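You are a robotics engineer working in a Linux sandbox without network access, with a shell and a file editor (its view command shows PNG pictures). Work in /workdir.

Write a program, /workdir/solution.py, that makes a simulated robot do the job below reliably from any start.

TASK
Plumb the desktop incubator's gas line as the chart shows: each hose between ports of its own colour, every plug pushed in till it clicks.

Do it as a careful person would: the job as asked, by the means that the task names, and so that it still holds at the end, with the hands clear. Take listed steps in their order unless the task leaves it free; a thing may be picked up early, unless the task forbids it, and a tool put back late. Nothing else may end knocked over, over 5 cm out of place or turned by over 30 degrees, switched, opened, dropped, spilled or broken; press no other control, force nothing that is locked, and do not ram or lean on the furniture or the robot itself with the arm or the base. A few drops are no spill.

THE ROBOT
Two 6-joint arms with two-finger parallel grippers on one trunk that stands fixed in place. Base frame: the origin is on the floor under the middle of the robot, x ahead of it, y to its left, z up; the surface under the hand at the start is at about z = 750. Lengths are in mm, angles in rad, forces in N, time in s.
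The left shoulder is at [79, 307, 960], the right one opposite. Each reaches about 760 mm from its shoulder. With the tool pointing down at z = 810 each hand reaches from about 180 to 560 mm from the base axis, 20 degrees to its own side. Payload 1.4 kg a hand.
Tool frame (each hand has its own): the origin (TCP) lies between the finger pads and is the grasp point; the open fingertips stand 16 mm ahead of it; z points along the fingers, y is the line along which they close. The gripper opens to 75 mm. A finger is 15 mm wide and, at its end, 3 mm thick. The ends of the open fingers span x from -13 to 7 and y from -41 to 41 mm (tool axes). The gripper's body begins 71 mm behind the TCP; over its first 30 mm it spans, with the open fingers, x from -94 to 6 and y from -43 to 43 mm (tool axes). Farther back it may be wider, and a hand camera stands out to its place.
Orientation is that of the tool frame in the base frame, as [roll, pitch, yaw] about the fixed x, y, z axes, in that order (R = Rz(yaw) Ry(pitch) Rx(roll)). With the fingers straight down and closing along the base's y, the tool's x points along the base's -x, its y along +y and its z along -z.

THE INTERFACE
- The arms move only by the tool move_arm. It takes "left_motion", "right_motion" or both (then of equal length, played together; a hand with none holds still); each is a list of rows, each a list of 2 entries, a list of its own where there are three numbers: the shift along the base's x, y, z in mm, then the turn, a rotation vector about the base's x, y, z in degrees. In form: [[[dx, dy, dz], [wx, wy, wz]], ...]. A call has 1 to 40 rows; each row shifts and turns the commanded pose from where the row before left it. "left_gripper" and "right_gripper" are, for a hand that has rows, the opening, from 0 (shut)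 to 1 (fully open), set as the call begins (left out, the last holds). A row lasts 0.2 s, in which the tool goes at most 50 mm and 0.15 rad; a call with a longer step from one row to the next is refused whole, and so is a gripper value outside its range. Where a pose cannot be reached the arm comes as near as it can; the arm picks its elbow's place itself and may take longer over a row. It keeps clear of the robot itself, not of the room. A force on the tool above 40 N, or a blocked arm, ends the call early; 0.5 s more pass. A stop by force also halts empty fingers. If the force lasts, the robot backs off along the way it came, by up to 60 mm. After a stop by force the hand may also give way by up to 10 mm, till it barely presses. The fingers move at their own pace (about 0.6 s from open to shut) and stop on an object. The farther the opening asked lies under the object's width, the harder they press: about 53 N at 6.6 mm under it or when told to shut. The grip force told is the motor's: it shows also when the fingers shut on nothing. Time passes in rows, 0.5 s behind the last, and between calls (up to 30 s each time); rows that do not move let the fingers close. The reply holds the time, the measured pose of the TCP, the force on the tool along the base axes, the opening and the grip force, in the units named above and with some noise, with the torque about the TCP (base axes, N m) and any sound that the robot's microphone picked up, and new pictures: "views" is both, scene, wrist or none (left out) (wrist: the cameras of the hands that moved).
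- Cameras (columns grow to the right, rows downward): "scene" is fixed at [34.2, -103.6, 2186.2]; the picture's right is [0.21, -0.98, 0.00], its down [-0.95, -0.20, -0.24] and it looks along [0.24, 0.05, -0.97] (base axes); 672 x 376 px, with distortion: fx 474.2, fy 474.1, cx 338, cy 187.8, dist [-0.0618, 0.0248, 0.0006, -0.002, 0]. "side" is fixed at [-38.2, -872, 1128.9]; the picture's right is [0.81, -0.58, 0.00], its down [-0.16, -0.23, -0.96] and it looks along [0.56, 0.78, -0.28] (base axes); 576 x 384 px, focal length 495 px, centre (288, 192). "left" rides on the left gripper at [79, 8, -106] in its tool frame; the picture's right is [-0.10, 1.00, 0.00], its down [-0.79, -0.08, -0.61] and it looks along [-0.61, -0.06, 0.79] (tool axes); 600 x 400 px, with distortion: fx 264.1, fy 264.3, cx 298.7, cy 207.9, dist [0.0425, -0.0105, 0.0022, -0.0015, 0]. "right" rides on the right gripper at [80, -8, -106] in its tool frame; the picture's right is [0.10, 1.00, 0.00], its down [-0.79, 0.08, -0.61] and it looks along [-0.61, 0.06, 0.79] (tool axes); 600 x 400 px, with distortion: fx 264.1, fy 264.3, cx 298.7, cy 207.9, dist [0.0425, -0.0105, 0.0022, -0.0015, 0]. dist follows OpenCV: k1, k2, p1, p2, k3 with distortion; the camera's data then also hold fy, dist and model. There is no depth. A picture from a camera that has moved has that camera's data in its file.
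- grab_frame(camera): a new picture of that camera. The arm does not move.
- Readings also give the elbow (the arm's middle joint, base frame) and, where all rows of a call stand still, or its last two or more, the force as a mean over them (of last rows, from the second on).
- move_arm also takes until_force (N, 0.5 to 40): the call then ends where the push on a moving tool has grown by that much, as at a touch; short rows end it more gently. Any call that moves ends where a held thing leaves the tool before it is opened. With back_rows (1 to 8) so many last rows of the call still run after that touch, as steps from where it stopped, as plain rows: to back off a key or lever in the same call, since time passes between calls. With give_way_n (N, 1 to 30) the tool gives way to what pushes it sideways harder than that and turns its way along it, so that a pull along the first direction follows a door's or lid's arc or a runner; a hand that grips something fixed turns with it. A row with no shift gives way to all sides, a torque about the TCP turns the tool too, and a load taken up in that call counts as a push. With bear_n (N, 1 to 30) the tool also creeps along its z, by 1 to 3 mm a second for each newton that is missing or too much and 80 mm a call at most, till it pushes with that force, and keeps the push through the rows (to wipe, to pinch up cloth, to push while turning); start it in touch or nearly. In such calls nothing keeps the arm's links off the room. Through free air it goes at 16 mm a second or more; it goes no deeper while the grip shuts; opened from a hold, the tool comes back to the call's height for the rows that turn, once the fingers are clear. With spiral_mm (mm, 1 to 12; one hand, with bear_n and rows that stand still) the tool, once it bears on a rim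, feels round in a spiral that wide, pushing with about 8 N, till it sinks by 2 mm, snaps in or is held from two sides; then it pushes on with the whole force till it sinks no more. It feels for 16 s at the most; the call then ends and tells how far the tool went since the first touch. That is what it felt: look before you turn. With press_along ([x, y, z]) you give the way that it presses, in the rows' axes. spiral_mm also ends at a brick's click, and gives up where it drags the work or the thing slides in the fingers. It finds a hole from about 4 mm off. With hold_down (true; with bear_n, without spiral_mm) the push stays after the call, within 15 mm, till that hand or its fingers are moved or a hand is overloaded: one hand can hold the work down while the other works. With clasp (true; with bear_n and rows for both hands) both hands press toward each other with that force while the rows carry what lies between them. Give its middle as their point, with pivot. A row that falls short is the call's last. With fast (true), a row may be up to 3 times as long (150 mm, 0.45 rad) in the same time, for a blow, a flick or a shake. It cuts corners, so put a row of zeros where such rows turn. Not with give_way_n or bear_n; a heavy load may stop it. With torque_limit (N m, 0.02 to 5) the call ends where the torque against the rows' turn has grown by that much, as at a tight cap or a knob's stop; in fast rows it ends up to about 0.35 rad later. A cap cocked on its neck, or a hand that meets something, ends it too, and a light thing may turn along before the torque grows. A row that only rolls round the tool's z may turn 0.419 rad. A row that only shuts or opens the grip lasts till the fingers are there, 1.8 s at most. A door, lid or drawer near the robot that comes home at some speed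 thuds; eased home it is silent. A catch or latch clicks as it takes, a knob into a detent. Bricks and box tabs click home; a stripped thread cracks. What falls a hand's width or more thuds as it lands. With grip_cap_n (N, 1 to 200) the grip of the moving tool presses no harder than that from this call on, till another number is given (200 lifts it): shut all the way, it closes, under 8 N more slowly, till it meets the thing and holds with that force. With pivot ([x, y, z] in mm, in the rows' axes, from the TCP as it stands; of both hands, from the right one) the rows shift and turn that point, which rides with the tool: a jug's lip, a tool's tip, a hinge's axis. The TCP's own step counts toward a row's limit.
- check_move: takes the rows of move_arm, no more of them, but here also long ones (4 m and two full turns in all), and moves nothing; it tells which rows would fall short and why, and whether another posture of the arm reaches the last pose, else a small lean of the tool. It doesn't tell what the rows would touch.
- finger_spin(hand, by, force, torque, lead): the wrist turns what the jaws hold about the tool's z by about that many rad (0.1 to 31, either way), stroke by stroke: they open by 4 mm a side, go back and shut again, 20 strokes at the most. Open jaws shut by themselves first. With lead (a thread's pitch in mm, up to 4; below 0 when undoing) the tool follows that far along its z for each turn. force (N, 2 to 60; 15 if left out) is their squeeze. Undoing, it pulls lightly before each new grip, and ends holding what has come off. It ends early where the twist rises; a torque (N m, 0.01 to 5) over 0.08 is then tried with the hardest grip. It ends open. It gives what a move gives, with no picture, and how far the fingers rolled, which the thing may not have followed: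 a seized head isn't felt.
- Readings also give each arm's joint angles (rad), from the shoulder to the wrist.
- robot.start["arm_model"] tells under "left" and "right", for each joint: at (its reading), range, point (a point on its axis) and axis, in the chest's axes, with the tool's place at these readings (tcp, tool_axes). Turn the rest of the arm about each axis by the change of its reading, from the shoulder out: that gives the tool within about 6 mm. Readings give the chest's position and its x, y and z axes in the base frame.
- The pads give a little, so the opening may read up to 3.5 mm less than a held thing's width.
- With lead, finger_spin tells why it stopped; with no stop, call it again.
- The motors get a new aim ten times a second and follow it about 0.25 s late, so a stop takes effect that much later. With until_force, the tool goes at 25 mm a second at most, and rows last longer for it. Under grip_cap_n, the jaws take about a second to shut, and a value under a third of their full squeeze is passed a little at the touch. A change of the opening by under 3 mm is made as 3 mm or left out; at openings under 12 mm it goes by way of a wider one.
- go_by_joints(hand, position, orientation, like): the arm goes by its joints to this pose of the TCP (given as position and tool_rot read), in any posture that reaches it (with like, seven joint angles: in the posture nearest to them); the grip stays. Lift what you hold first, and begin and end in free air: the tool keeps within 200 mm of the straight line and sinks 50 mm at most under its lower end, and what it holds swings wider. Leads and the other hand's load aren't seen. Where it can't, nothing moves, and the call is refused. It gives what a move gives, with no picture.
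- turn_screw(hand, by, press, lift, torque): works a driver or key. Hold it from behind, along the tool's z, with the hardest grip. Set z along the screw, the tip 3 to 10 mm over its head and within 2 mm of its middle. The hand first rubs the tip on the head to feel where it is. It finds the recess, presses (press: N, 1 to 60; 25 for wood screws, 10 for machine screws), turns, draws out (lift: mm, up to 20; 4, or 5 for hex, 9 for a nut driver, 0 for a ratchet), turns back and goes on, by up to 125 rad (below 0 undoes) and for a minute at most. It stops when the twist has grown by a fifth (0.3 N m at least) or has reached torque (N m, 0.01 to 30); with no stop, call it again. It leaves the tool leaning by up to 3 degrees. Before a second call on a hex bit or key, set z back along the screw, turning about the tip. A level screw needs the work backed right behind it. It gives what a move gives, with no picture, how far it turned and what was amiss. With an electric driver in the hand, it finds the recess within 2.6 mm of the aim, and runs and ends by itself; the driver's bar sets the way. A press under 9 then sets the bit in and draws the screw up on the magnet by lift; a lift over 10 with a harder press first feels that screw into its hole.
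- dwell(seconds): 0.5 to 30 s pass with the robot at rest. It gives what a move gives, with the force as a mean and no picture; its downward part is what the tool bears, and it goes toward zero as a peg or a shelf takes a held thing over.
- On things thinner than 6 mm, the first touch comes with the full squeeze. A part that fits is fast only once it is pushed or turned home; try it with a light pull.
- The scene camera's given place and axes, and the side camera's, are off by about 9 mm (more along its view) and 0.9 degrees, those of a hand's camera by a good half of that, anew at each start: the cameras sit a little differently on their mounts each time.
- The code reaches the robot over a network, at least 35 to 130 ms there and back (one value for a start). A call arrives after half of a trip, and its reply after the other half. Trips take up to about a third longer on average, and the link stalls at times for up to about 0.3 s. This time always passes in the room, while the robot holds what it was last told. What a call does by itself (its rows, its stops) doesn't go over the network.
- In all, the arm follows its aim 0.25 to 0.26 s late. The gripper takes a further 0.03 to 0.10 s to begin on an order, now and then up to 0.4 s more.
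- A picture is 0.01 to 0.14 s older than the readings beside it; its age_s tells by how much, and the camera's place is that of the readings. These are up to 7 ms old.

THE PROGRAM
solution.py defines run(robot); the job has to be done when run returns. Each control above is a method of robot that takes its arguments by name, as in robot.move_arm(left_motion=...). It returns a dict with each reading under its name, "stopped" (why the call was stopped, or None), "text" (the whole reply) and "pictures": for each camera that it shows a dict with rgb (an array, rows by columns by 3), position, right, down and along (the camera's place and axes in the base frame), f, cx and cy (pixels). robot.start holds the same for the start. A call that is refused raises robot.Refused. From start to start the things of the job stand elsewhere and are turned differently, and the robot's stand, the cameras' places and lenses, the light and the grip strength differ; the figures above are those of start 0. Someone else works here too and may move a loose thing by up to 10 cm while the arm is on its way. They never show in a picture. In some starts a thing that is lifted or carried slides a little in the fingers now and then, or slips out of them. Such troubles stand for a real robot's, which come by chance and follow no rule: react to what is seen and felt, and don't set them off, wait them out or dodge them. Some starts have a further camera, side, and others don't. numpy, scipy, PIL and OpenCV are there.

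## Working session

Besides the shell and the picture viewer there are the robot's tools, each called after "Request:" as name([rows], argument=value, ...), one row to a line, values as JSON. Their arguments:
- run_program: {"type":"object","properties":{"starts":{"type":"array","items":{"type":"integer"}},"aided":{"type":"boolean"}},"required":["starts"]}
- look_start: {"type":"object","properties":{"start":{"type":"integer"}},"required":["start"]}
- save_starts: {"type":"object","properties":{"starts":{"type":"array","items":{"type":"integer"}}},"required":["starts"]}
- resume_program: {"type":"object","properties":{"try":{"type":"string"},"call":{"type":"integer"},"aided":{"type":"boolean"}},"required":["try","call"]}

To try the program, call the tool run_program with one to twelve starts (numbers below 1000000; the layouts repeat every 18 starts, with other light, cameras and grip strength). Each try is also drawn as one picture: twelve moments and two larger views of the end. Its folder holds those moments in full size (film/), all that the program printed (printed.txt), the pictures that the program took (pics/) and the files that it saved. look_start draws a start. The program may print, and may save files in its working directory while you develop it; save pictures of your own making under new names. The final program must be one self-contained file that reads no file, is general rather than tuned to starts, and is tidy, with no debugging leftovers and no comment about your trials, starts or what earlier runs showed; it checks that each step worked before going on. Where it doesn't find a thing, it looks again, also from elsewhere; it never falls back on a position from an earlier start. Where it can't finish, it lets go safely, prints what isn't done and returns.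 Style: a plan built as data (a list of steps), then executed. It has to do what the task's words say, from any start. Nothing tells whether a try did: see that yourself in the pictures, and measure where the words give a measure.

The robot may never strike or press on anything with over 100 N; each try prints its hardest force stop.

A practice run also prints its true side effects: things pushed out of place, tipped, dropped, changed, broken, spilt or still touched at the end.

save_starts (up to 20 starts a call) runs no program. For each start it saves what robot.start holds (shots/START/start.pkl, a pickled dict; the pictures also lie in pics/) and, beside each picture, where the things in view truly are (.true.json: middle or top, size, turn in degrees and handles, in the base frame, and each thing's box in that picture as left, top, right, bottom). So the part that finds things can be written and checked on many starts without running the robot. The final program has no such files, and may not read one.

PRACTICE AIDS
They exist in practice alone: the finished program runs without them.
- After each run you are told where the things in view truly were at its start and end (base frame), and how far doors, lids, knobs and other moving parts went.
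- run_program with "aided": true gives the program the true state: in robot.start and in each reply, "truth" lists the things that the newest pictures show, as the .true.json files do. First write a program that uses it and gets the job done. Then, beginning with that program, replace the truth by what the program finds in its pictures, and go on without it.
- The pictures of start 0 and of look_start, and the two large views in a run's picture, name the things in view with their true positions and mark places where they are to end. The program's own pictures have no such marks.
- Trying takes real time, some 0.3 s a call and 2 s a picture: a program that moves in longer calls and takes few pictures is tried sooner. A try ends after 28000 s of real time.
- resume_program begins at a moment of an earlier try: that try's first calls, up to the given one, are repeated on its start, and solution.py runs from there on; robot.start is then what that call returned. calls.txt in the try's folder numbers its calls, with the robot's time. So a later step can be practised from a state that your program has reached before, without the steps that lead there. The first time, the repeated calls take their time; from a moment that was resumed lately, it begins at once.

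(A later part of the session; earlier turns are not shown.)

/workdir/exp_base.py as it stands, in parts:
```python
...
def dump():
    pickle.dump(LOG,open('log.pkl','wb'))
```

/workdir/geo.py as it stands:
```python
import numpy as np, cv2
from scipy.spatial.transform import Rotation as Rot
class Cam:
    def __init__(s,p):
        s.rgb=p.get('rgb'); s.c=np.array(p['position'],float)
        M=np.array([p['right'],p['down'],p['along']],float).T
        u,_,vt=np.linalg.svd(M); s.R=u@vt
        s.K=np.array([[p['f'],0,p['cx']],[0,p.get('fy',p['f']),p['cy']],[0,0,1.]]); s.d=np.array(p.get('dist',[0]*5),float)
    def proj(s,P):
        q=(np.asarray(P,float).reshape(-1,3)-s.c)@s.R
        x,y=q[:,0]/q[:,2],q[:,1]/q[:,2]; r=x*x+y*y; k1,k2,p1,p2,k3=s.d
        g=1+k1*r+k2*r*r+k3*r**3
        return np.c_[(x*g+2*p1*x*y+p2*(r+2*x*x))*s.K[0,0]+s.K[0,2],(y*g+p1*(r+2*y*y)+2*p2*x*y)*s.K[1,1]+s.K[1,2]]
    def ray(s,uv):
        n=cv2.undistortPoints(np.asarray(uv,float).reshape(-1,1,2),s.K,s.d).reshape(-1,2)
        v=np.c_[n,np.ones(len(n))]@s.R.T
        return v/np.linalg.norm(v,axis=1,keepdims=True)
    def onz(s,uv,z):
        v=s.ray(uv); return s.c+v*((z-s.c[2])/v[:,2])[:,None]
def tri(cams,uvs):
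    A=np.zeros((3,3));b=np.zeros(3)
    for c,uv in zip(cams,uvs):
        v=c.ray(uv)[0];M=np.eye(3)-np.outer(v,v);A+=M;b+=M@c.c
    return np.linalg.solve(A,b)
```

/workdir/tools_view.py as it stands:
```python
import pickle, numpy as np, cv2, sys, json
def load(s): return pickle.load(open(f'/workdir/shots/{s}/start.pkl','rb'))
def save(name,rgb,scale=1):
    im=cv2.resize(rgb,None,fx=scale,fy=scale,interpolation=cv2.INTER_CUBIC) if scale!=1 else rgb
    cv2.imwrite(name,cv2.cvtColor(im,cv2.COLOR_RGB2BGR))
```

```bash
cd /workdir; ls runs/002_start0 runs/002_start0/pics | head -30; head -60 runs/002_start0/printed.txt | cut -c1-170; head -5 runs/002_start0/calls.txt | cut -c1-200
```

```text
runs/002_start0:
calls.txt
film
film.png
log.pkl
pics
printed.txt
solution.py

runs/002_start0/pics:
000_left.json
000_left.png
000_right.json
000_right.png
000_scene.json
000_scene.png
000_side.json
000_side.png
002_right.json
002_right.png
003_right.json
003_right.png
003_scene.json
003_scene.png
004_right.json
004_right.png
005_right.json
005_right.png
006_right.json
006_right.png
1  left t 1.6 p [ 249.2  450.4 1000.8] lag [-0.8  0.4  0.8] [0.1 1.2 1. ] F [1.8, 1.9, 1.7] gap 75.0 None {}
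2 hi right t 4.3 p [ 396.9 -476.8  901. ] lag [-3.1  3.2  1. ] [-0.1  0.9 -0.7] F [-0.4, 0.8, -0.1] gap 75.0 None {}
3 lo right t 5.9 p [ 447.6 -496.9  825.6] lag [-2.4 -6.9  5.6] [-1.   0.2 -0.4] F [-0.2, -1.6, 1.4] gap 75.0 None {}
4 yaw right t 7.4 p [ 432.5 -458.5  836.6] lag [ 2.5 -8.5 -3.4] [-0.6  0.2 -1.9] F [2.2, -2.6, -1.1] gap 75.0 None {}
5.967505216598511
5 hi right t 9.0 p [ 398.9 -379.6  888.7] lag [ -1.1   0.4 -11.3] [0.3 0.6 1. ] F [0.0, -0.9, -0.8] gap 75.0 None {}
6 lo right t 10.7 p [ 449.8 -392.9  824.9] lag [-0.2 -2.9  4.9] [-0.8  0.3  0.2] F [-1.1, 0.5, 1.9] gap 75.0 None {}
7 yaw right t 12.1 p [ 431.9 -356.3  837.8] lag [ 1.9 -6.3 -2.2] [-0.1  0.8 -1.9] F [3.7, -2.1, -1.5] gap 75.0 None {}
9.92167592048645
8 hi right t 13.8 p [ 398.5 -281.1  891. ] lag [-1.5 -1.1 -9. ] [0.1 0.7 0.9] F [0.8, -0.1, -2.7] gap 75.0 None {}
9 lo right t 15.4 p [ 450.2 -282.9  829.3] lag [0.2 7.1 9.3] [ 0.4 -0.2 -0.1] F [0.7, 1.0, 1.0] gap 75.0 None {}
10 yaw right t 16.9 p [ 428.9 -254.7  834.8] lag [-1.1 -4.7 -5.2] [-0.4  1.6 -1.8] F [4.4, -1.0, -0.7] gap 75.0 None {}
14.176504373550415
11 hi right t 18.5 p [ 401.3 -179.4  894. ] lag [ 1.3  0.6 -6. ] [-0.   0.3  1.1] F [-1.1, -1.0, -2.4] gap 75.0 None {}
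12 lo right t 20.2 p [ 450.9 -185.7  826.3] lag [0.9 4.3 6.3] [ 0.7 -0.3 -0.2] F [0.6, 0.9, 1.4] gap 75.0 None {}
13 yaw right t 21.6 p [ 423.4 -153.2  826.5] lag [ -6.6  -3.2 -13.5] [-0.4  1.8  1.3] F [-0.1, -0.7, -2.9] gap 75.0 None {}
18.507465362548828
14 hi right t 23.4 p [399.7 -86.1 889.4] lag [ -0.3  -6.1 -10.6] [-1.1  0.3 -1.4] F [0.4, -0.2, -1.9] gap 75.0 None {}
15 lo right t 25.0 p [451.2 -88.3 828.9] lag [1.2 1.7 8.9] [ 0.6 -0.4 -0.2] F [-0.1, 1.0, 1.9] gap 75.0 None {}
16 yaw right t 26.5 p [429.2 -50.5 843.8] lag [-0.8 -0.5  3.8] [ 1.2 -0.4  1.3] F [-3.1, -4.2, 0.5] gap 75.0 None {}
22.690158367156982
17 hi right t 28.1 p [405.   15.5 907. ] lag [ 5.  -4.5  7. ] [ 0.9 -1.9 -1.3] F [-4.4, -4.0, -0.1] gap 75.0 None {}
18 lo right t 29.8 p [446.8  15.6 832.8] lag [-3.2  5.6 12.8] [ 1.3 -0.  -0.1] F [0.5, 0.7, 1.4] gap 75.0 None {}
19 yaw right t 31.2 p [427.3  52.  845.9] lag [-2.7  2.   5.9] [ 1.3 -0.2  1.1] F [-3.1, -5.9, 0.2] gap 75.0 None {}
26.861472129821777
20  right t 33.9 p [ 397.6 -202.4  875.9] lag [-2.4 -2.4 -4.1] [-0.9  1.  -1.3] F [3.1, 1.6, -0.7] gap 75.0 None {}
21 step right t 34.7 p [ 397.6 -202.3  875.2] lag [-3.9 -2.3 -4.8] [-0.9  1.  -0.6] F [2.7, 1.9, -0.4] gap 75.0 None {}
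22 step right t 35.5 p [ 397.6 -202.2  875.3] lag [-5.4 -2.2 -4.7] [-0.9  1.  -0.6] F [0.5, 1.7, -0.4] gap 75.0 None {}
23 step right t 36.4 p [ 397.6 -202.1  875.2] lag [-6.9 -2.1 -4.8] [-0.9  1.  -0.4] F [-1.1, 0.8, 0.1] gap 75.0 None {}
24 step right t 37.2 p [ 397.6 -202.   875.3] lag [-8.4 -2.  -4.7] [-0.9  1.  -0.4] F [-0.2, 0.9, -0.7] gap 75.0 None {}
25 step right t 38.1 p [ 397.7 -202.   875.2] lag [-9.8 -2.  -4.8] [-0.9  1.  -0.3] F [-3.4, 0.1, -0.4] gap 75.0 None {}
26 step right t 38.9 p [ 397.6 -202.   875.2] lag [-8.4 -2.  -4.8] [-0.9  1.  -0.3] F [-1.8, 0.7, -0.2] gap 75.0 None {}
27 step right t 39.7 p [ 397.6 -202.   875.3] lag [-6.9 -2.  -4.7] [-0.9  1.  -0.3] F [-1.1, -0.3, -1.2] gap 75.0 None {}
28 step right t 40.6 p [ 397.6 -202.   875.3] lag [-5.4 -2.  -4.7] [-0.9  1.  -0.3] F [-0.2, 0.5, -0.7] gap 75.0 None {}
29 step right t 41.4 p [ 397.5 -201.9  875.3] lag [-4.  -1.9 -4.7] [-0.9  1.  -0.3] F [0.0, 0.6, -0.4] gap 75.0 None {}
30 step right t 42.2 p [ 397.4 -200.9  875.4] lag [-2.6 -0.9 -4.6] [-0.9  1.  -0.2] F [1.7, 0.8, -1.0] gap 75.0 None {}
31 step right t 43.1 p [ 397.2 -200.5  875.4] lag [-2.8 -2.  -4.6] [-0.9  1.  -0.2] F [0.7, 0.5, 0.0] gap 75.0 None {}
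32 step right t 43.9 p [ 396.9 -200.2  875.2] lag [-3.1 -3.2 -4.8] [-0.9  1.  -0.1] F [0.9, 0.0, -0.2] gap 75.0 None {}
33 step right t 44.7 p [ 396.8 -200.   875.2] lag [-3.2 -4.5 -4.8] [-0.9  1.  -0.1] F [1.0, 0.0, -1.1] gap 75.0 None {}
34 step right t 45.6 p [ 396.7 -199.5  875.4] lag [-3.3 -5.5 -4.6] [-0.9  1.  -0. ] F [0.6, -0.6, -0.4] gap 75.0 None {}
35 step right t 46.4 p [ 396.  -197.4  875.3] lag [-4.  -4.9 -4.7] [-0.8  1.   0.2] F [-0.2, -1.0, 0.4] gap 75.0 None {}
36 step right t 47.2 p [ 396.  -197.4  875.3] lag [-4.  -3.4 -4.7] [-0.8  1.   0.1] F [1.4, -0.7, 0.6] gap 75.0 None {}
37 step right t 48.1 p [ 396.1 -197.6  875.3] lag [-3.9 -2.1 -4.7] [-0.8  1.   0.1] F [0.3, 0.2, -0.4] gap 75.0 None {}
38 step right t 48.9 p [ 396.2 -198.2  875.2] lag [-3.8 -1.2 -4.8] [-0.8  1.  -0.1] F [0.7, -0.3, -0.7] gap 75.0 None {}
39 step right t 49.8 p [ 396.7 -198.9  875.4] lag [-3.3 -0.4 -4.6] [-0.8  1.  -0.2] F [0.9, 1.0, -0.4] gap 75.0 None {}
40 step right t 50.6 p [ 396.7 -199.   875.4] lag [-3.3  1.  -4.6] [-0.8  1.  -0.2] F [1.0, 1.9, -0.8] gap 75.0 None {}
41 step right t 51.4 p [ 396.7 -199.1  875.4] lag [-3.3  0.9 -6.1] [-0.8  1.  -0.2] F [1.5, 1.8, -0.2] gap 75.0 None {}
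42 step right t 52.3 p [ 396.7 -199.1  875.4] lag [-3.3  0.9 -7.6] [-0.8  1.  -0.2] F [1.5, 1.3, -0.6] gap 75.0 None {}
43 step right t 53.1 p [ 396.7 -199.1  875.5] lag [-3.3  0.9 -9. ] [-0.8  1.  -0.2] F [2.5, 1.4, -1.4] gap 75.0 None {}
44 step right t 53.9 p [ 396.9 -199.6  875.7] lag [ -3.1   0.4 -10.3] [-0.8  1.  -0.2] F [1.3, 1.2, -1.9] gap 75.0 None {}
45 step right t 54.8 p [ 397.  -199.9  876.2] lag [ -3.    0.1 -11.3] [-0.7  0.9 -0.3] F [0.7, 1.6, -2.6] gap 75.0 None {}
46 step right t 55.6 p [ 397.  -199.9  876.3] lag [-3.   0.1 -9.7] [-0.7  0.9 -0.3] F [0.6, 1.0, -2.2] gap 75.0 None {}
47 step right t 56.4 p [ 397.  -199.9  876.2] lag [-3.   0.1 -8.3] [-0.7  0.9 -0.3] F [0.8, 1.5, -1.4] gap 75.0 None {}
48 step right t 57.3 p [ 397.  -199.9  876.2] lag [-3.   0.1 -6.8] [-0.7  0.9 -0.3] F [0.5, 1.3, 0.3] gap 75.0 None {}
49 step right t 58.1 p [ 397.  -199.9  876.1] lag [-3.   0.1 -5.4] [-0.7  0.9 -0.3] F [1.1, 1.0, 0.1] gap 75.0 None {}
50 step right t 58.9 p [ 397.  -199.9  876.1] lag [-3.   0.1 -3.9] [-0.7  0.9 -0.3] F [1.8, 1.9, -0.7] gap 75.0 None {}
t: 58.9
left_position: [250.3, 450.5, 1001.0]
left_tool_rot: [3.14, 0.335, -3.133]
left_ft_force: [2.2, 0.2, 2.4]
1 1.6 s move_arm
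2 4.3 s move_arm
3 5.9 s move_arm
4 7.4 s move_arm
5 9.0 s move_arm
```

```bash
cd /workdir; cat >> tools_view.py <<'EOF'
def log(run):
    import glob
    return pickle.load(open(glob.glob(f'/workdir/runs/{run}*/log.pkl')[0],'rb'))
def grid(ims,n):
    ims=list(ims)
    while len(ims)%n: ims.append(np.zeros_like(ims[0]))
    return np.vstack([np.hstack(ims[i:i+n]) for i in range(0,len(ims),n)])
def up(im): return np.ascontiguousarray(im[::-1,::-1])
EOF
python3 -c "
from tools_view import *
L=log('002')
save('tmp/a.png',grid([up(L[i]['d']['pictures'][L[i]['arm']]['rgb']) for i in (6,9,12,15,55,58)],2),1.5)
save('tmp/b.png',L[52]['d']['pictures']['side']['rgb'],2)
print(L[52]['d'].keys()); print(L[6]['d'].keys())
"
```

```text
dict_keys(['stopped', 'text', 'taken', 'truth', 'pictures'])
dict_keys(['stopped', 'text', 't', 'left_position', 'left_tool_rot', 'left_ft_force', 'left_wrist_torque', 'left_finger_gap', 'left_grip_force', 'left_joint angles', 'left_elbow', 'right_position', 'right_tool_rot', 'right_ft_force', 'right_wrist_torque', 'right_finger_gap', 'right_grip_force', 'right_joint angles', 'right_elbow', "right joints allow a turn about the tool's z of", 'chest position', 'chest axes', 'truth', 'pictures'])
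```

View /workdir/tmp/a.png

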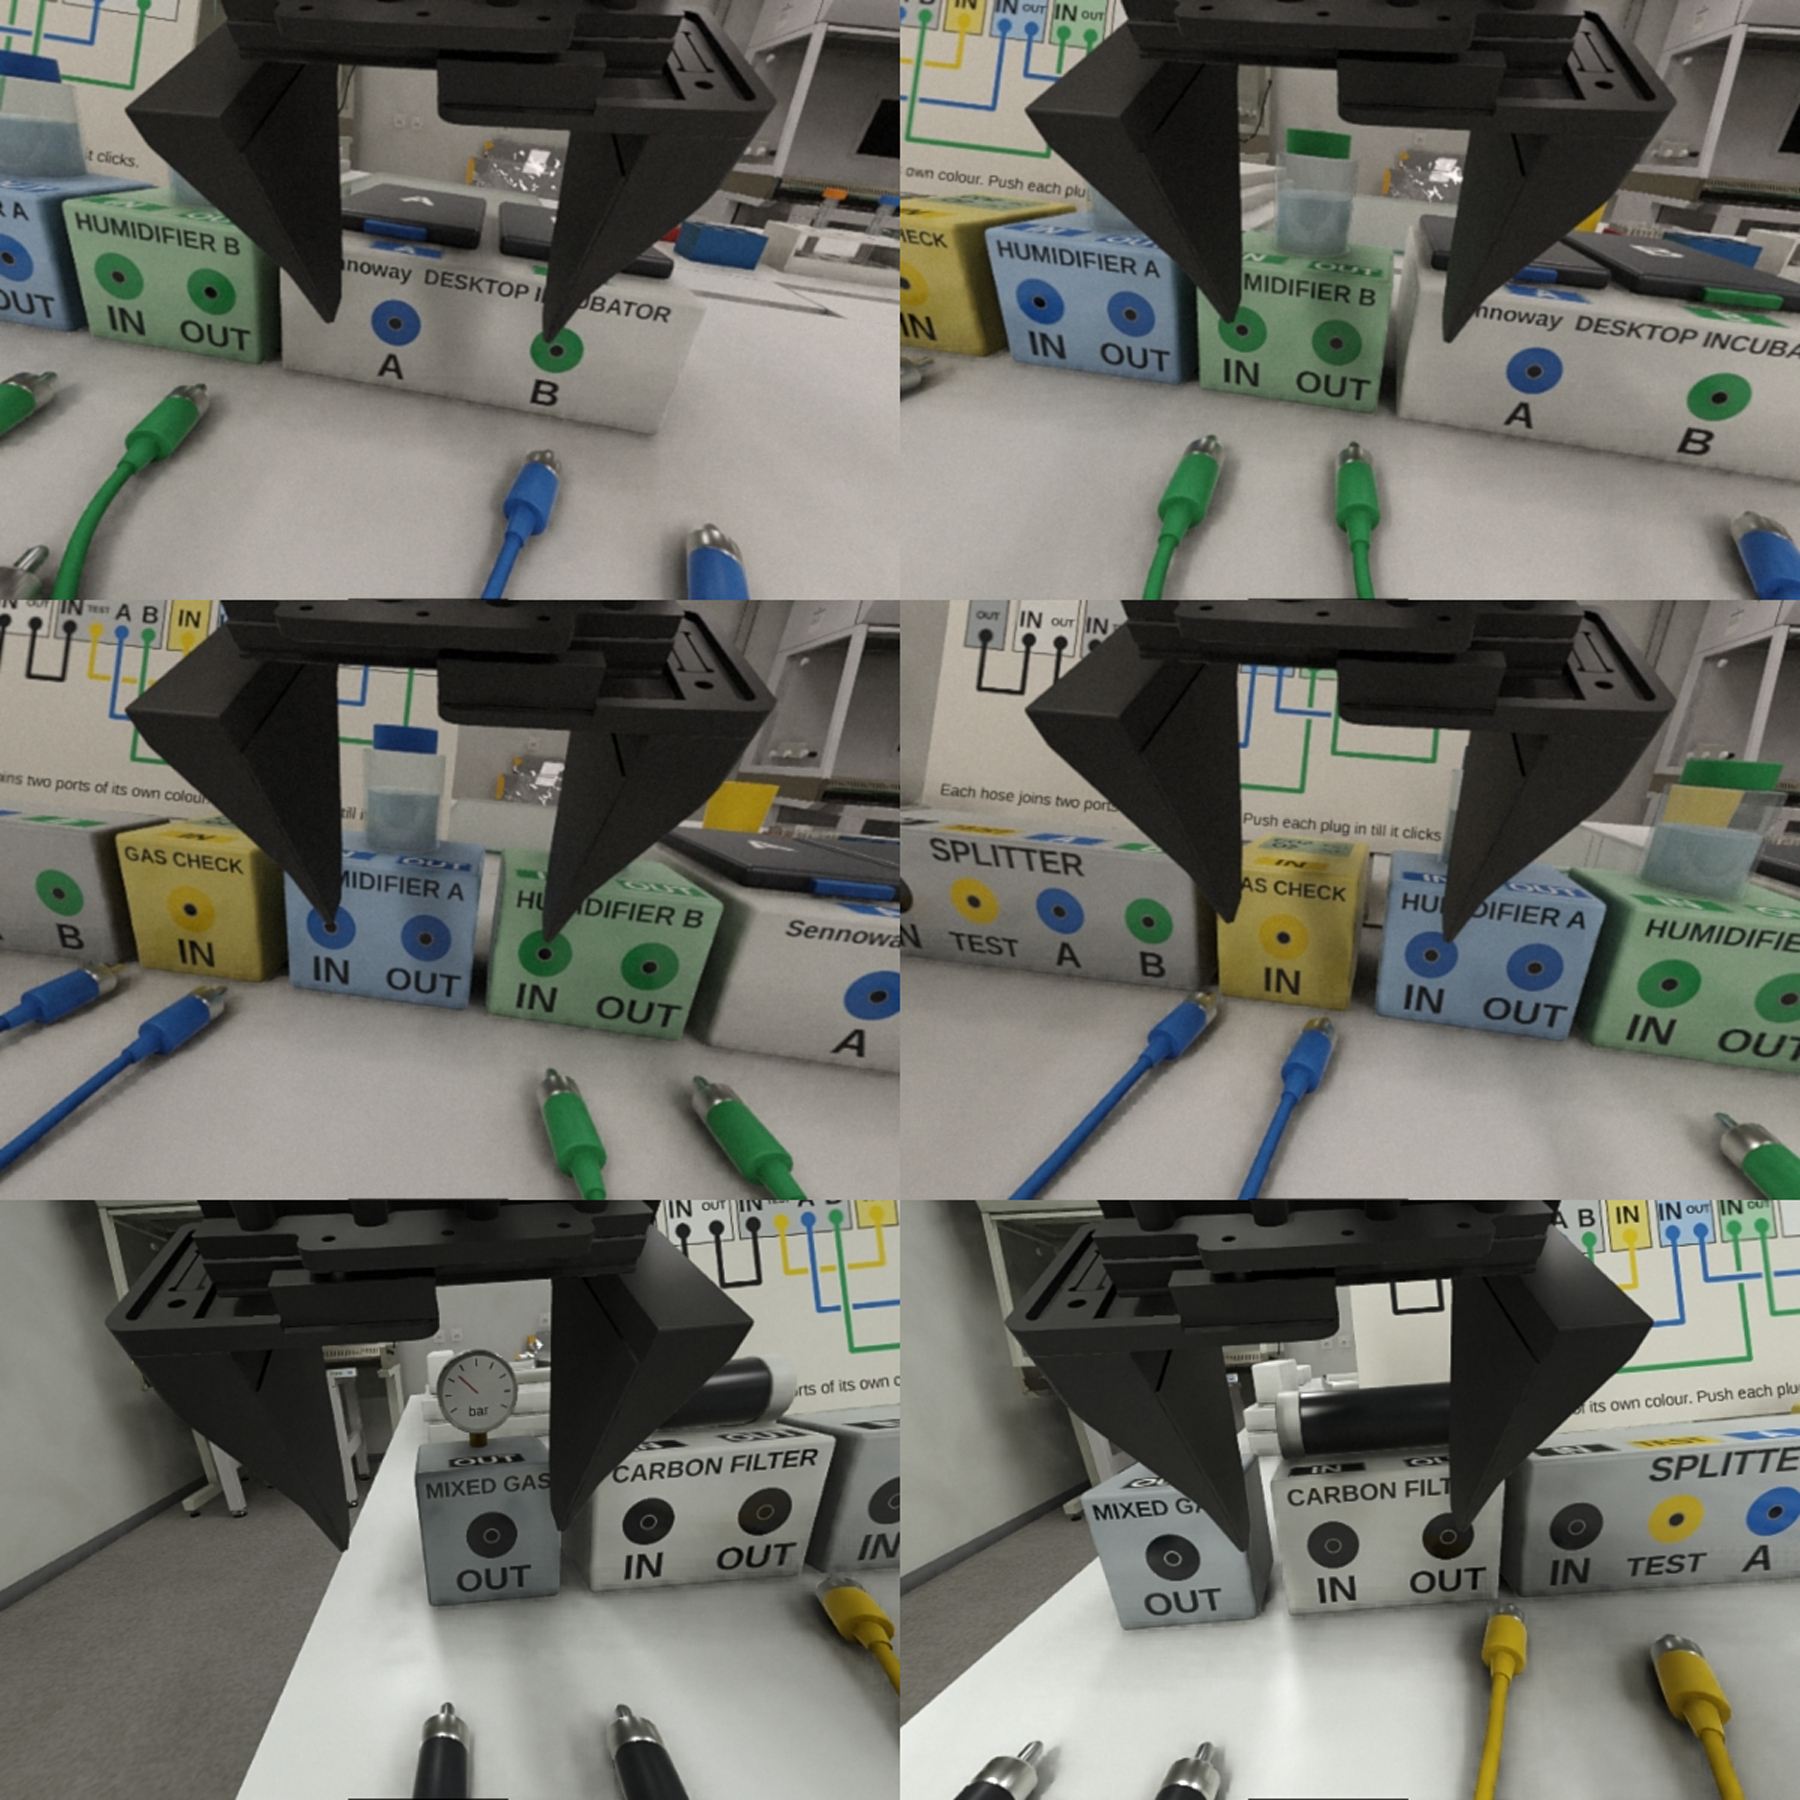

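View /workdir/tmp/b.png

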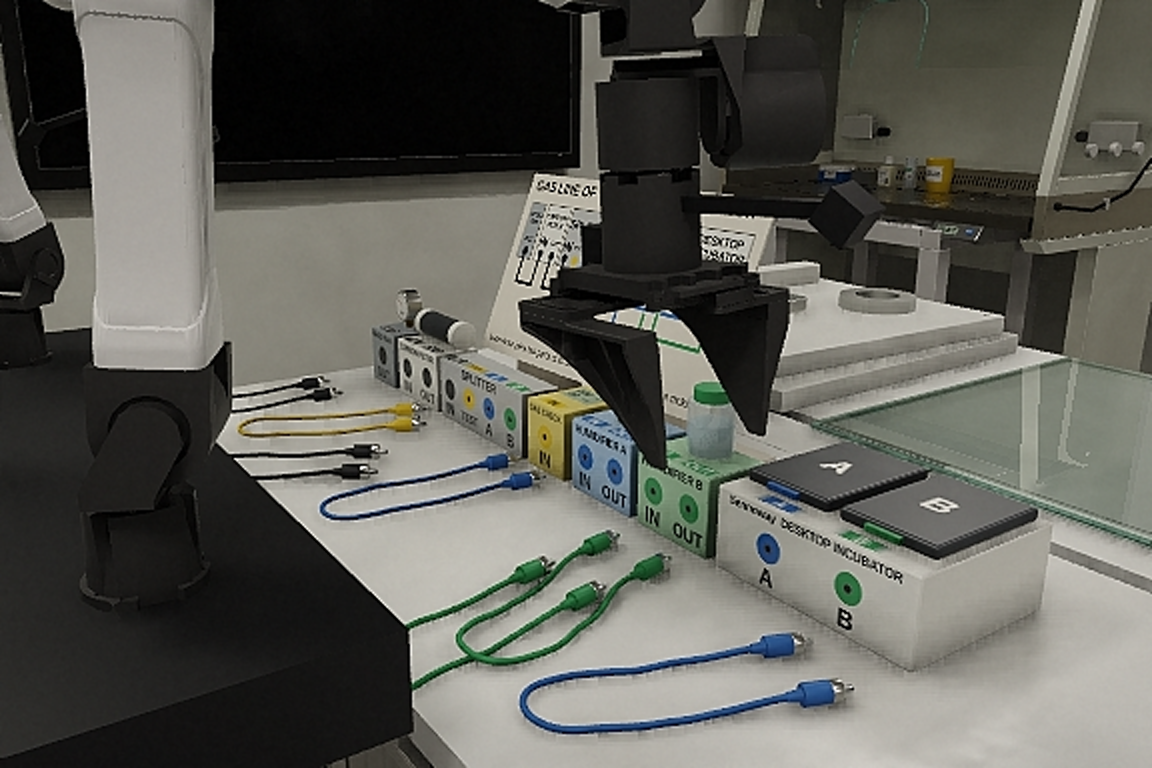

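```bash
cd /workdir; cat > sfm.py <<'EOF'
from geo import *; from tools_view import *
from scipy.optimize import least_squares
from scipy.sparse import lil_matrix
import itertools
L=log('002')
V=[(i,e['arm'],Cam(e['d']['pictures'][e['arm']])) for i,e in enumerate(L) if 'arm' in e and e['d'].get('pictures') and e['arm'] in e['d']['pictures']]
mask={}
for a in ('left','right'):
    st=np.array([c.rgb.max(2) for i,n,c in V if n==a]).astype(float)
    m=(np.percentile(st,85,axis=0)<75).astype(np.uint8); m=cv2.dilate(cv2.morphologyEx(m,cv2.MORPH_OPEN,np.ones((3,3))),np.ones((11,11))); mask[a]=1-m
sift=cv2.SIFT_create(contrastThreshold=0.015,enable_precise_upscale=True)
F=[]
for i,a,c in V:
    k,d=sift.detectAndCompute(cv2.cvtColor(c.rgb,cv2.COLOR_RGB2GRAY),mask[a]); 
    ok=[j for j,p in enumerate(k) if p.size<14]
    d=d[ok]; d=np.sqrt(d/d.sum(1,keepdims=True))
    F.append((np.array([k[j].pt for j in ok]),d.astype(np.float32)))
par={}
def find(x):
    while par.setdefault(x,x)!=x: par[x]=par[par[x]];x=par[x]
    return x
bf=cv2.BFMatcher()
for a,b in itertools.combinations(range(len(V)),2):
    ca,cb=V[a][2],V[b][2]
    if np.linalg.norm(ca.c-cb.c)>230: continue
    m=[x for x,y in bf.knnMatch(F[a][1],F[b][1],k=2) if x.distance<.75*y.distance]
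    if len(m)<15: continue
    pa=F[a][0][[x.queryIdx for x in m]];pb=F[b][0][[x.trainIdx for x in m]]
    na=cv2.undistortPoints(pa.reshape(-1,1,2),ca.K,ca.d);nb=cv2.undistortPoints(pb.reshape(-1,1,2),cb.K,cb.d)
    E,inl=cv2.findEssentialMat(na,nb,np.eye(3),cv2.USAC_MAGSAC,.999,.8/264)
    if inl is None or inl.sum()<15: continue
    for x,o in zip(m,inl.ravel()):
        if o: par[find((a,x.queryIdx))]=find((b,x.trainIdx))
tr={}
for x in list(par): tr.setdefault(find(x),[]).append(x)
T=[];P=[]
for t in tr.values():
    if len(t)<3 or len({v for v,_ in t})<len(t): continue
    cs=[V[v][2] for v,_ in t];uv=[F[v][0][j] for v,j in t]
    p=tri(cs,uv)
    if not(300<p[0]<1500 and abs(p[1])<1200 and 700<p[2]<1300): continue
    if max(np.linalg.norm(c.proj(p)[0]-u) for c,u in zip(cs,uv))>25: continue
    T.append(t);P.append(p)
P=np.array(P);print(len(V),len(T),sum(map(len,T)))
ob=np.array([(v,k,*F[v][0][j]) for k,t in enumerate(T) for v,j in t])
pickle.dump((V,P,ob,mask),open('tmp/sfm0.pkl','wb'))
EOF
python3 sfm.py; cat > ba.py <<'EOF'
from geo import *; from tools_view import *
import scipy.sparse as sp, scipy.sparse.linalg as sla
V,P,ob,mask=pickle.load(open('tmp/sfm0.pkl','rb'))
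n=len(V);vi=ob[:,0].astype(int);pi=ob[:,1].astype(int)
N=cv2.undistortPoints(ob[:,2:].reshape(-1,1,2).copy(),V[0][2].K,V[0][2].d).reshape(-1,2)
R=np.array([c.R for _,_,c in V]);C=np.array([c.c for _,_,c in V]);R0=R.copy();C0=C.copy();P0=P.copy()
for it in range(40):
    d=P[pi]-C[vi];q=np.einsum('nji,nj->ni',R[vi],d);r=(q[:,:2]/q[:,2:]-N)*264
    A=np.zeros((len(q),2,3));A[:,0,0]=A[:,1,1]=1/q[:,2];A[:,:,2]=-q[:,:2]/q[:,2:]**2;A*=264
    JP=A@R[vi].transpose(0,2,1); Jw=np.cross(JP,d[:,None,:])
    s=max(.35,8*.7**it);e=np.linalg.norm(r,axis=1);w=1/np.sqrt(1+(e/s)**2)/s
    Jv=np.concatenate([Jw,-JP,JP],2)*w[:,None,None]
    cols=np.concatenate([vi[:,None]*6+np.arange(6),6*n+pi[:,None]*3+np.arange(3)],1)
    J=sp.csr_matrix((Jv.ravel(),(np.repeat(np.arange(2*len(q)),9),np.repeat(cols,2,0).ravel())))
    pw=np.r_[np.tile([1/.06]*3+[1/6]*3,n),np.full(P.size,1/500)]**2
    x0=np.r_[np.c_[Rot.from_matrix(R@R0.transpose(0,2,1)).as_rotvec(),C-C0].ravel(),(P-P0).ravel()]
    dx=-sla.spsolve((J.T@J+sp.diags(pw)).tocsc(),J.T@(r*w[:,None]).ravel()+pw*x0)
    c=dx[:6*n].reshape(n,6);R=Rot.from_rotvec(c[:,:3]).as_matrix()@R;C=C+c[:,3:];P=P+dx[6*n:].reshape(-1,3)
print(np.percentile(e,[50,75,90]))
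for k,(i,a,c) in enumerate(V):
    print(i,a,(vi==k).sum(),np.degrees(Rot.from_matrix(R[k]@R0[k].T).as_rotvec()).round(1),(C[k]-C0[k]).round(1)); c.R=R[k];c.c=C[k]
good=np.array([np.max(e[pi==k])<1 for k in range(len(P))])
pickle.dump((V,P[good],mask),open('tmp/sfm1.pkl','wb'))
Q=P[good];Q=Q[(Q[:,0]>480)&(Q[:,0]<530)&(Q[:,2]>755)&(Q[:,2]<810)]
im=np.zeros((500,1800,3),np.uint8)
for p in P[good]: cv2.circle(im,(int(800-p[1]*1.8),int(450-(p[0]-450)*1.8)),1,(255,255,255) if p[2]<815 else (255,0,0),-1)
save('tmp/a.png',im)
EOF
python3 ba.py
```

```text
33 506 2221
[0.15641244 0.2990157  0.68411574]
2 right 33 [-3.4  1.   1.7] [-0.3 -2.3 -1.1]
3 right 38 [-3.7  1.3  1.1] [-4.6 -2.2 -0.1]
4 right 37 [-3.7  0.8  0.7] [-1.9 -2.   1.3]
5 right 42 [-3.   0.2  1.7] [ 0.9 -2.2  0. ]
6 right 43 [-3.4  0.4  1.1] [-3.2 -1.2 -0.8]
7 right 51 [-3.3  0.2  0.8] [ 0.1 -1.   2.1]
8 right 63 [-2.5 -0.4  1.5] [ 1.9 -0.1 -0.2]
9 right 44 [-2.7 -0.4  1.3] [-2.3  2.1 -1.2]
10 right 33 [-2.6 -0.5  0.7] [1.2 0.8 1.9]
11 right 71 [-1.8 -0.9  1.5] [ 2.4  2.1 -0.8]
12 right 40 [-2.1 -0.7  1.3] [-2.   4.3 -1.2]
13 right 26 [-1.9 -0.3  1.5] [-3.5  3.3 -0.8]
14 right 102 [-1.4 -1.2  1.3] [ 1.3  5.3 -2.2]
15 right 101 [-1.6 -1.   1.4] [-2.7  6.  -2. ]
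16 right 109 [-1.4 -0.6  1.5] [-2.8  5.2 -0.9]
17 right 130 [-0.7 -1.4  1.3] [ 2.1  6.9 -2.2]
18 right 96 [-1.2 -0.9  1.5] [-2.9  7.3 -2.7]
19 right 92 [-1.  -0.6  1.7] [-3.9  6.7 -2.2]
54 left 27 [2.2 0.7 2.6] [4.9 0.7 4.1]
55 left 29 [1.7 0.6 2.7] [ 2.4 -0.5  1.7]
56 left 24 [1.5 0.9 2.8] [ 1.4 -0.4  3. ]
57 left 79 [ 1.7 -0.2  2.5] [ 4.7 -0.3  1.6]
58 left 91 [1.2 0.  2.8] [ 1.4 -1.8  1.2]
59 left 54 [1.  0.2 3.2] [ 0.1 -1.   2.5]
60 left 75 [ 1.  -0.8  2.3] [ 4.  -1.9  0.7]
61 left 69 [ 0.7 -0.5  2.7] [ 0.6 -3.3  0.2]
62 left 61 [ 0.5 -1.1  2.1] [ 1.9 -2.1 -0.1]
63 left 92 [ 0.5 -1.2  2.6] [ 3.1 -3.5 -0. ]
64 left 84 [ 0.3 -0.8  2.3] [-2.1 -5.5  0.1]
65 left 104 [ 0.1 -1.2  2.1] [ 1.  -3.4  0. ]
66 left 110 [-0.1 -1.4  2.6] [ 1.8 -5.2 -0.2]
67 left 102 [-0.1 -0.8  2.2] [-4.4 -6.6 -0.8]
68 left 69 [-0.4 -1.4  1.8] [-1.4 -4.9 -0.5]
```

View /workdir/tmp/a.png

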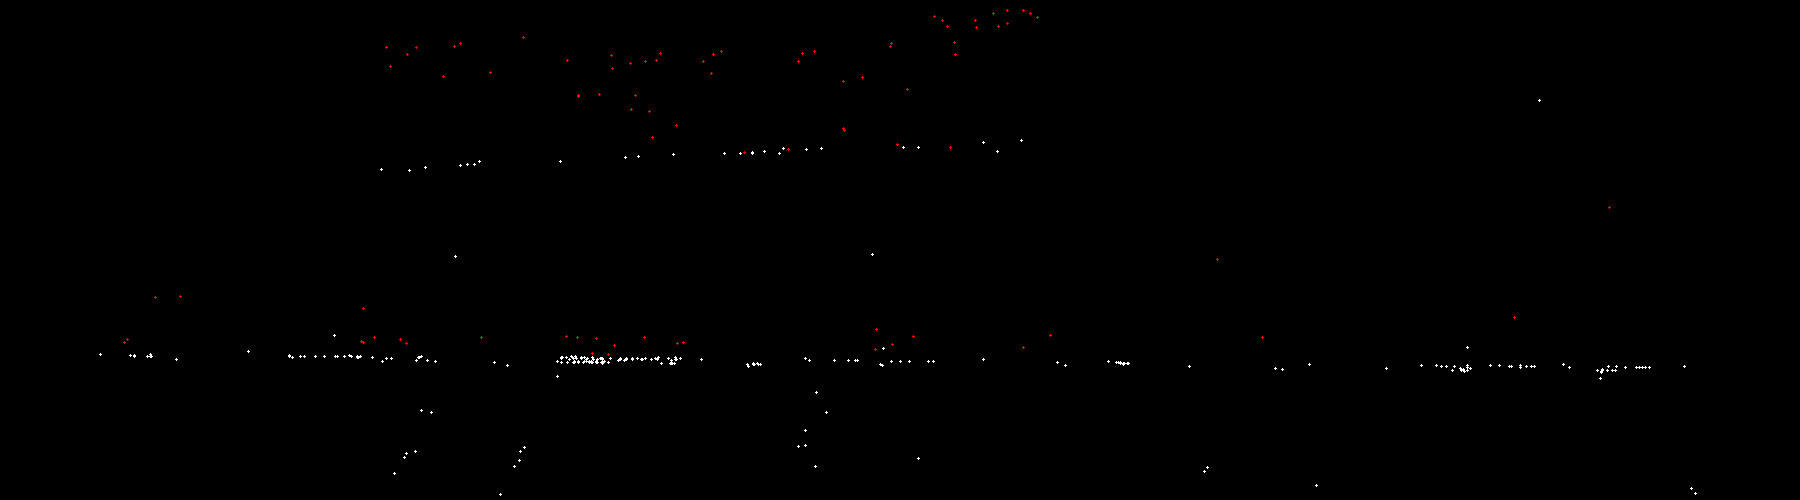

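```bash
cd /workdir; cat > rect.py <<'EOF'
from geo import *; from tools_view import *
from scipy.optimize import least_squares
V,P,mask=pickle.load(open('tmp/sfm1.pkl','rb'))
Q=P[(P[:,0]>490)&(P[:,0]<508)&(P[:,2]>752)&(P[:,2]<815)]
o=least_squares(lambda x:Q[:,0]-x[0]-x[1]*Q[:,1]-x[2]*(Q[:,2]-780),[500,0,0],loss='cauchy',f_scale=.3);print(o.x)
for z in range(752,815,6):
    m=(Q[:,2]>=z)&(Q[:,2]<z+6)
    if m.any(): print(z,m.sum(),np.percentile(o.fun[m],[15,50,85]).round(1))
S=4
ys=np.arange(420,-520,-1/S);zs=np.arange(835,735,-1/S)
Y,Z=np.meshgrid(ys,zs);X=o.x[0]+o.x[1]*Y+o.x[2]*(Z-780)
G=np.stack([X,Y,Z],-1).reshape(-1,3)
acc=np.zeros((*Y.shape,3));W=np.zeros(Y.shape)
for i,a,c in V:
    uv=c.proj(G).reshape(*Y.shape,2).astype(np.float32)
    im=cv2.remap(c.rgb,uv,None,cv2.INTER_CUBIC);m=cv2.remap(mask[a],uv,None,cv2.INTER_NEAREST)
    d=(G-c.c);r=np.linalg.norm(d,axis=1);w=((d[:,0]/r)**6/(r/150)**8*(d@c.R[:,2]/r>.6)).reshape(Y.shape)*m
    acc+=im*w[...,None];W+=w
im=(acc/(W[...,None]+1e-12)).astype(np.uint8)
for y in range(400,-520,-20):
    u=int((420-y)*S);cv2.line(im,(u,0),(u,12),(255,0,0));cv2.putText(im,str(y),(u-15,28),0,.5,(255,0,0))
for z in range(740,835,10):
    for u in range(0,im.shape[1],940): v=int((835-z)*S);cv2.line(im,(u,v),(u+12,v),(255,0,0));cv2.putText(im,str(z),(u+14,v+4),0,.5,(255,0,0))
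save('tmp/a.png',np.vstack([im[:,:1880],im[:,1880:]]))
EOF
python3 rect.py
```

```text
[4.98660970e+02 8.01600324e-03 4.00735416e-02]
752 44 [-0.3 -0.   0.1]
758 25 [-0.1  0.1  0.3]
776 2 [0.5 1.1 1.7]
782 2 [-1.4 -0.9 -0.3]
794 2 [-1.7 -1.5 -1.3]
800 40 [-0.3  0.   0.2]
806 102 [-0.3 -0.   0.3]
812 18 [-0.3  0.2  0.7]
```

View /workdir/tmp/a.png

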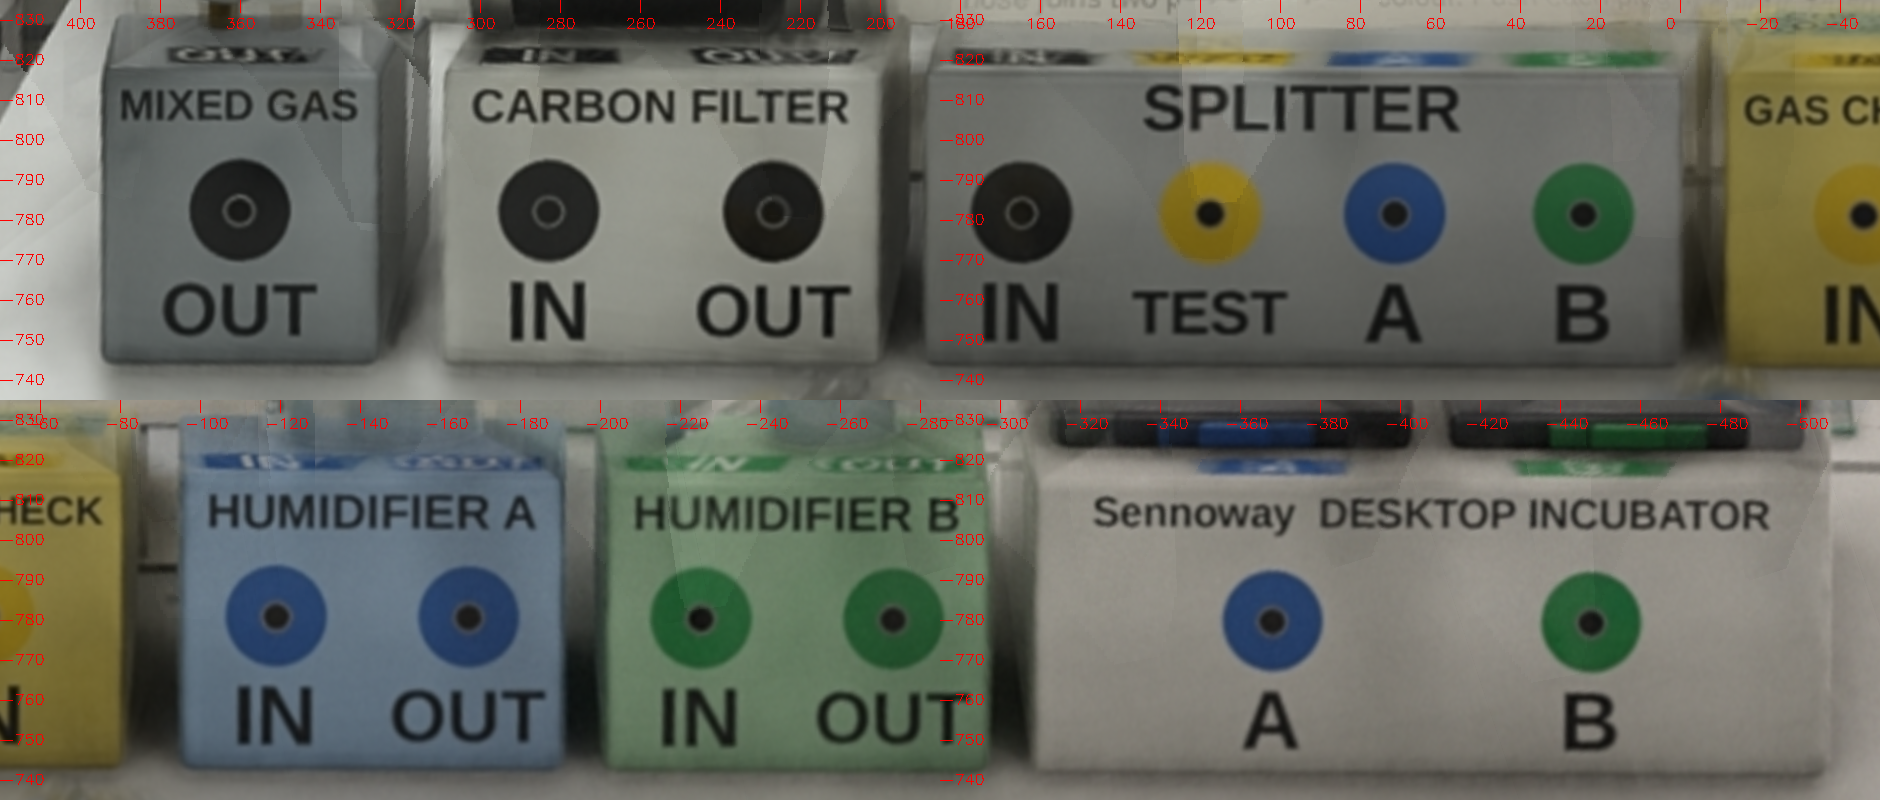

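```bash
cd /workdir; cat > kin.py <<'EOF'
import numpy as np
from scipy.spatial.transform import Rotation as Rot
def rv(R): return Rot.from_matrix(R).as_rotvec()
def ex(w): return Rot.from_rotvec(w).as_matrix()
J6=[0,1,3,4,5,6]
class Kin:
    def __init__(s,start,n):
        m=start['arm_model'][n];s.q0=np.array(m['at'])[J6];s.pt=np.array(m['point'])[J6]+[0,0,960.];s.ax=np.array(m['axis'])[J6]
        s.ax/=np.linalg.norm(s.ax,axis=1,keepdims=True)
        s.p0=np.array(m['tcp'])+[0,0,960.];u,_,vt=np.linalg.svd(np.array(m['tool_axes']).T);s.R0=u@vt;s.rng=np.array(m['range'])[J6]
    def fk(s,q):
        R=np.eye(3);t=np.zeros(3);A=[];B=[]
        for a,p,d in zip(s.ax,s.pt,q-s.q0):
            A.append(R@a);B.append(R@p+t);E=ex(a*d);t=t+R@(p-E@p);R=R@E
        p=R@s.p0+t;A=np.array(A);s.B=np.array(B)
        return p,R@s.R0,np.vstack([np.cross(A,p-s.B).T,A.T])
    def ik(s,p,R,q):
        q=q.copy()
        for _ in range(30):
            pp,RR,J=s.fk(q);e=np.r_[p-pp,rv(R@RR.T)];d=np.linalg.solve(J,e);q+=d*min(1,.3/max(1e-9,abs(d).max()))
            if abs(d).max()<1e-7:break
        return q
EOF
python3 -c "
from kin import *; from tools_view import *
np.set_printoptions(precision=3,suppress=True,linewidth=170)
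L=log('002');S=L[0]['d']
for n in ('right','left'):
  k=Kin(S,n);D=[];T=[];E=[]
  for i,e in enumerate(L):
    if e.get('arm')!=n: continue
    d=e['d'];q=np.array(d[n+'_joint angles'])[J6];p,R,J=k.fk(q)
    pm=np.array(d[n+'_position']);Rm=Rot.from_euler('xyz',d[n+'_tool_rot']).as_matrix()
    E.append(np.r_[p-pm,np.degrees(rv(R@Rm.T))])
    qc=k.ik(e['cp'],e['cR'],q);qm=k.ik(pm,Rm,q)
    J[:3]/=1000;tau=J.T@np.r_[d[n+'_ft_force'],d[n+'_wrist_torque']]
    D.append(qm-qc);T.append(tau)
    if i<20 or i>53: print(i,q,(1000*(qm-qc)).round(0),tau.round(2))
  D=np.array(D);T=np.array(T);print(np.abs(E).max(0))
  for j in range(6):
    c=np.polyfit(D[:,j],T[:,j],1);print(j,c,np.std(T[:,j]-np.polyval(c,D[:,j])))
"
```

```text
2 [-0.518  0.262  1.854  0.653  1.374 -0.468] [ 8. -8.  3. 14. 16. 16.] [ 0.17  0.19  0.38  0.3  -0.04  0.07]
3 [-0.513  0.501  1.869  0.3    1.34  -0.457] [-10. -12.  -8.  17.  14. -11.] [-0.64 -0.62 -0.58 -0.2   0.27 -0.11]
4 [-0.506  0.387  2.011  0.298  1.147 -0.728] [ -9.  19. -12. -17.  19.  18.] [-0.66 -0.01 -0.89 -0.68  0.33 -0.13]
5 [-0.257  0.143  2.056  0.532  1.456 -0.246] [ -2.  21.  21. -29. -10. -17.] [-0.23  0.16  0.07 -0.09  0.12 -0.11]
6 [-0.257  0.38   2.063  0.19   1.456 -0.232] [ -2.  -9. -13.  25.  11. -11.] [ 0.09 -0.52 -0.04  0.17 -0.04  0.02]
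7 [-0.23   0.258  2.196  0.162  1.271 -0.466] [-10.  19. -19.   8.  16.  19.] [-0.65  0.06 -1.09 -0.77  0.37 -0.08]
8 [0.058 0.101 2.094 0.522 1.585 0.037] [ -6.  16.  17. -22. -11. -19.] [ 0.    0.76  0.48 -0.08 -0.01 -0.04]
9 [0.047 0.33  2.121 0.164 1.59  0.045] [ 17. -23. -12.  32.   4.  21.] [ 0.36 -0.42 -0.52 -0.21 -0.17  0.07]
10 [ 0.087  0.232  2.25   0.091  1.442 -0.192] [ -7.  20. -13.  18.  17.  18.] [-0.63 -0.23 -1.38 -0.84  0.34 -0.07]
11 [0.368 0.183 1.984 0.565 1.714 0.318] [ -2.  16.   6. -19. -10. -19.] [-0.19  0.86  1.11  0.42  0.05 -0.05]
12 [0.316 0.396 2.037 0.199 1.719 0.283] [  7. -12. -10.  16.  -3.  14.] [ 0.27 -0.58 -0.64 -0.23 -0.14  0.06]
13 [0.492 0.387 2.047 0.293 1.997 0.724] [ -5.  19.  27. -25. -19. -23.] [-0.17  1.07  0.88  0.23 -0.1  -0.04]
14 [0.613 0.367 1.759 0.674 1.836 0.586] [ -5.  14.  22. -17.  19.  14.] [-0.21  0.63  0.4  -0.04  0.06  0.06]
15 [0.548 0.527 1.813 0.332 1.831 0.492] [  0. -18.  -8.  16.  -3.   7.] [ 0.36 -0.8  -0.65 -0.18 -0.13  0.09]
16 [0.703 0.545 1.724 0.51  2.075 0.944] [ -6. -30.  36. -38. -20. -26.] [-0.72  0.35  1.57  1.12  0.24 -0.24]
17 [0.792 0.585 1.367 0.846 1.895 0.761] [ -9. -34.  33. -32.  17.   8.] [-0.03  0.31  1.6   1.37  0.04 -0.14]
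18 [0.74  0.735 1.438 0.553 1.899 0.677] [  8. -26.  -7.  23. -11.  17.] [ 0.12 -0.73 -0.64 -0.24 -0.04  0.02]
19 [0.869 0.836 1.206 0.831 2.122 1.129] [  2. -36.  42. -35. -15. -16.] [-1.05  0.61  1.8   1.47  0.26 -0.28]
[0.501 0.718 0.498 0.088 0.138 0.172]
0 [39.07  -0.068] 0.23602766395894426
1 [6.364 0.101] 0.38556242066248964
2 [45.082 -0.304] 0.4032368662259183
3 [-15.022  -0.018] 0.43100682340876184
4 [-2.067 -0.009] 0.15548769225574416
5 [ 4.799 -0.   ] 0.0752393870008093
1 [-0.703 -0.22   1.927  1.176  1.365 -0.66 ] [  8.  11. -14.  13.  21.  22.] [-0.15 -0.24 -1.01 -0.65  0.07 -0.02]
54 [-0.262  0.11   2.039  0.569  1.449 -0.25 ] [ -8. -11.   3.   8. -15. -18.] [-0.04 -0.47 -0.48 -0.1   0.03 -0.06]
55 [-0.213  0.358  2.089  0.176  1.456 -0.197] [-12. -18. -10.  24. -16. -24.] [-0.43 -0.72 -0.68 -0.21  0.15 -0.1 ]
56 [-0.216  0.257  2.204  0.154  1.278 -0.459] [ 5. 17. -8. -2. 22. 24.] [-0.26 -0.3  -1.57 -1.01  0.15 -0.07]
57 [0.066 0.094 2.103 0.524 1.585 0.04 ] [  2.  11.  25. -21. -15. -19.] [-0.06  0.62  0.71  0.19  0.02 -0.06]
58 [0.086 0.342 2.117 0.152 1.606 0.065] [ -1. -13. -12.  16.  -9. -10.] [-0.08 -0.6  -0.57 -0.18  0.01 -0.08]
59 [ 0.094  0.229  2.248  0.087  1.452 -0.183] [ -1.  16. -14.  16.  26.  27.] [-0.12  0.3  -0.77 -0.59  0.12 -0.01]
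60 [0.363 0.176 1.998 0.559 1.703 0.311] [ -7.   8.  21. -28. -23. -29.] [-0.09  0.73  1.01  0.41 -0.   -0.08]
61 [0.363 0.405 2.005 0.227 1.737 0.316] [  2. -26.  -7.  21. -12.  -0.] [-0.46 -1.   -0.95 -0.33  0.18 -0.03]
62 [0.497 0.396 2.021 0.309 1.998 0.726] [  0.  30.  -2.  -8. -16. -20.] [-0.17  0.39 -0.29 -0.37 -0.04 -0.01]
63 [0.618 0.361 1.765 0.665 1.836 0.595] [ -0.  10.  27. -23.  18.  23.] [-0.31  1.    1.21  0.47  0.09 -0.02]
64 [0.595 0.567 1.763 0.367 1.836 0.543] [  7. -15.   2.  15. -15.  19.] [ 0.14 -0.26  0.22  0.28 -0.11  0.01]
65 [0.705 0.565 1.716 0.525 2.072 0.944] [ -7. -10.  26. -23. -24. -27.] [-0.56  0.92  1.73  1.02  0.1  -0.22]
66 [0.801 0.593 1.347 0.864 1.895 0.777] [ -1. -26.  15. -14.  16.  22.] [-0.63  0.63  1.62  1.2   0.21 -0.13]
67 [0.77  0.792 1.346 0.604 1.904 0.707] [  7. -22.  -4.  20. -19.  15.] [ 0.1  -0.3  -0.24 -0.07 -0.08  0.01]
68 [0.869 0.848 1.183 0.846 2.121 1.119] [  1. -25.  20. -20. -20. -28.] [-1.37  0.52  1.89  1.65  0.37 -0.34]
[0.819 0.458 0.654 0.096 0.146 0.112]
0 [11.063 -0.277] 0.3471908484088962
1 [11.963  0.122] 0.5750865102425975
2 [64.527 -0.167] 0.46776379535357754
3 [-23.552   0.095] 0.54123548171558
4 [1.613 0.087] 0.11350454857058653
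5 [ 2.22  -0.073] 0.07511457154892436
```

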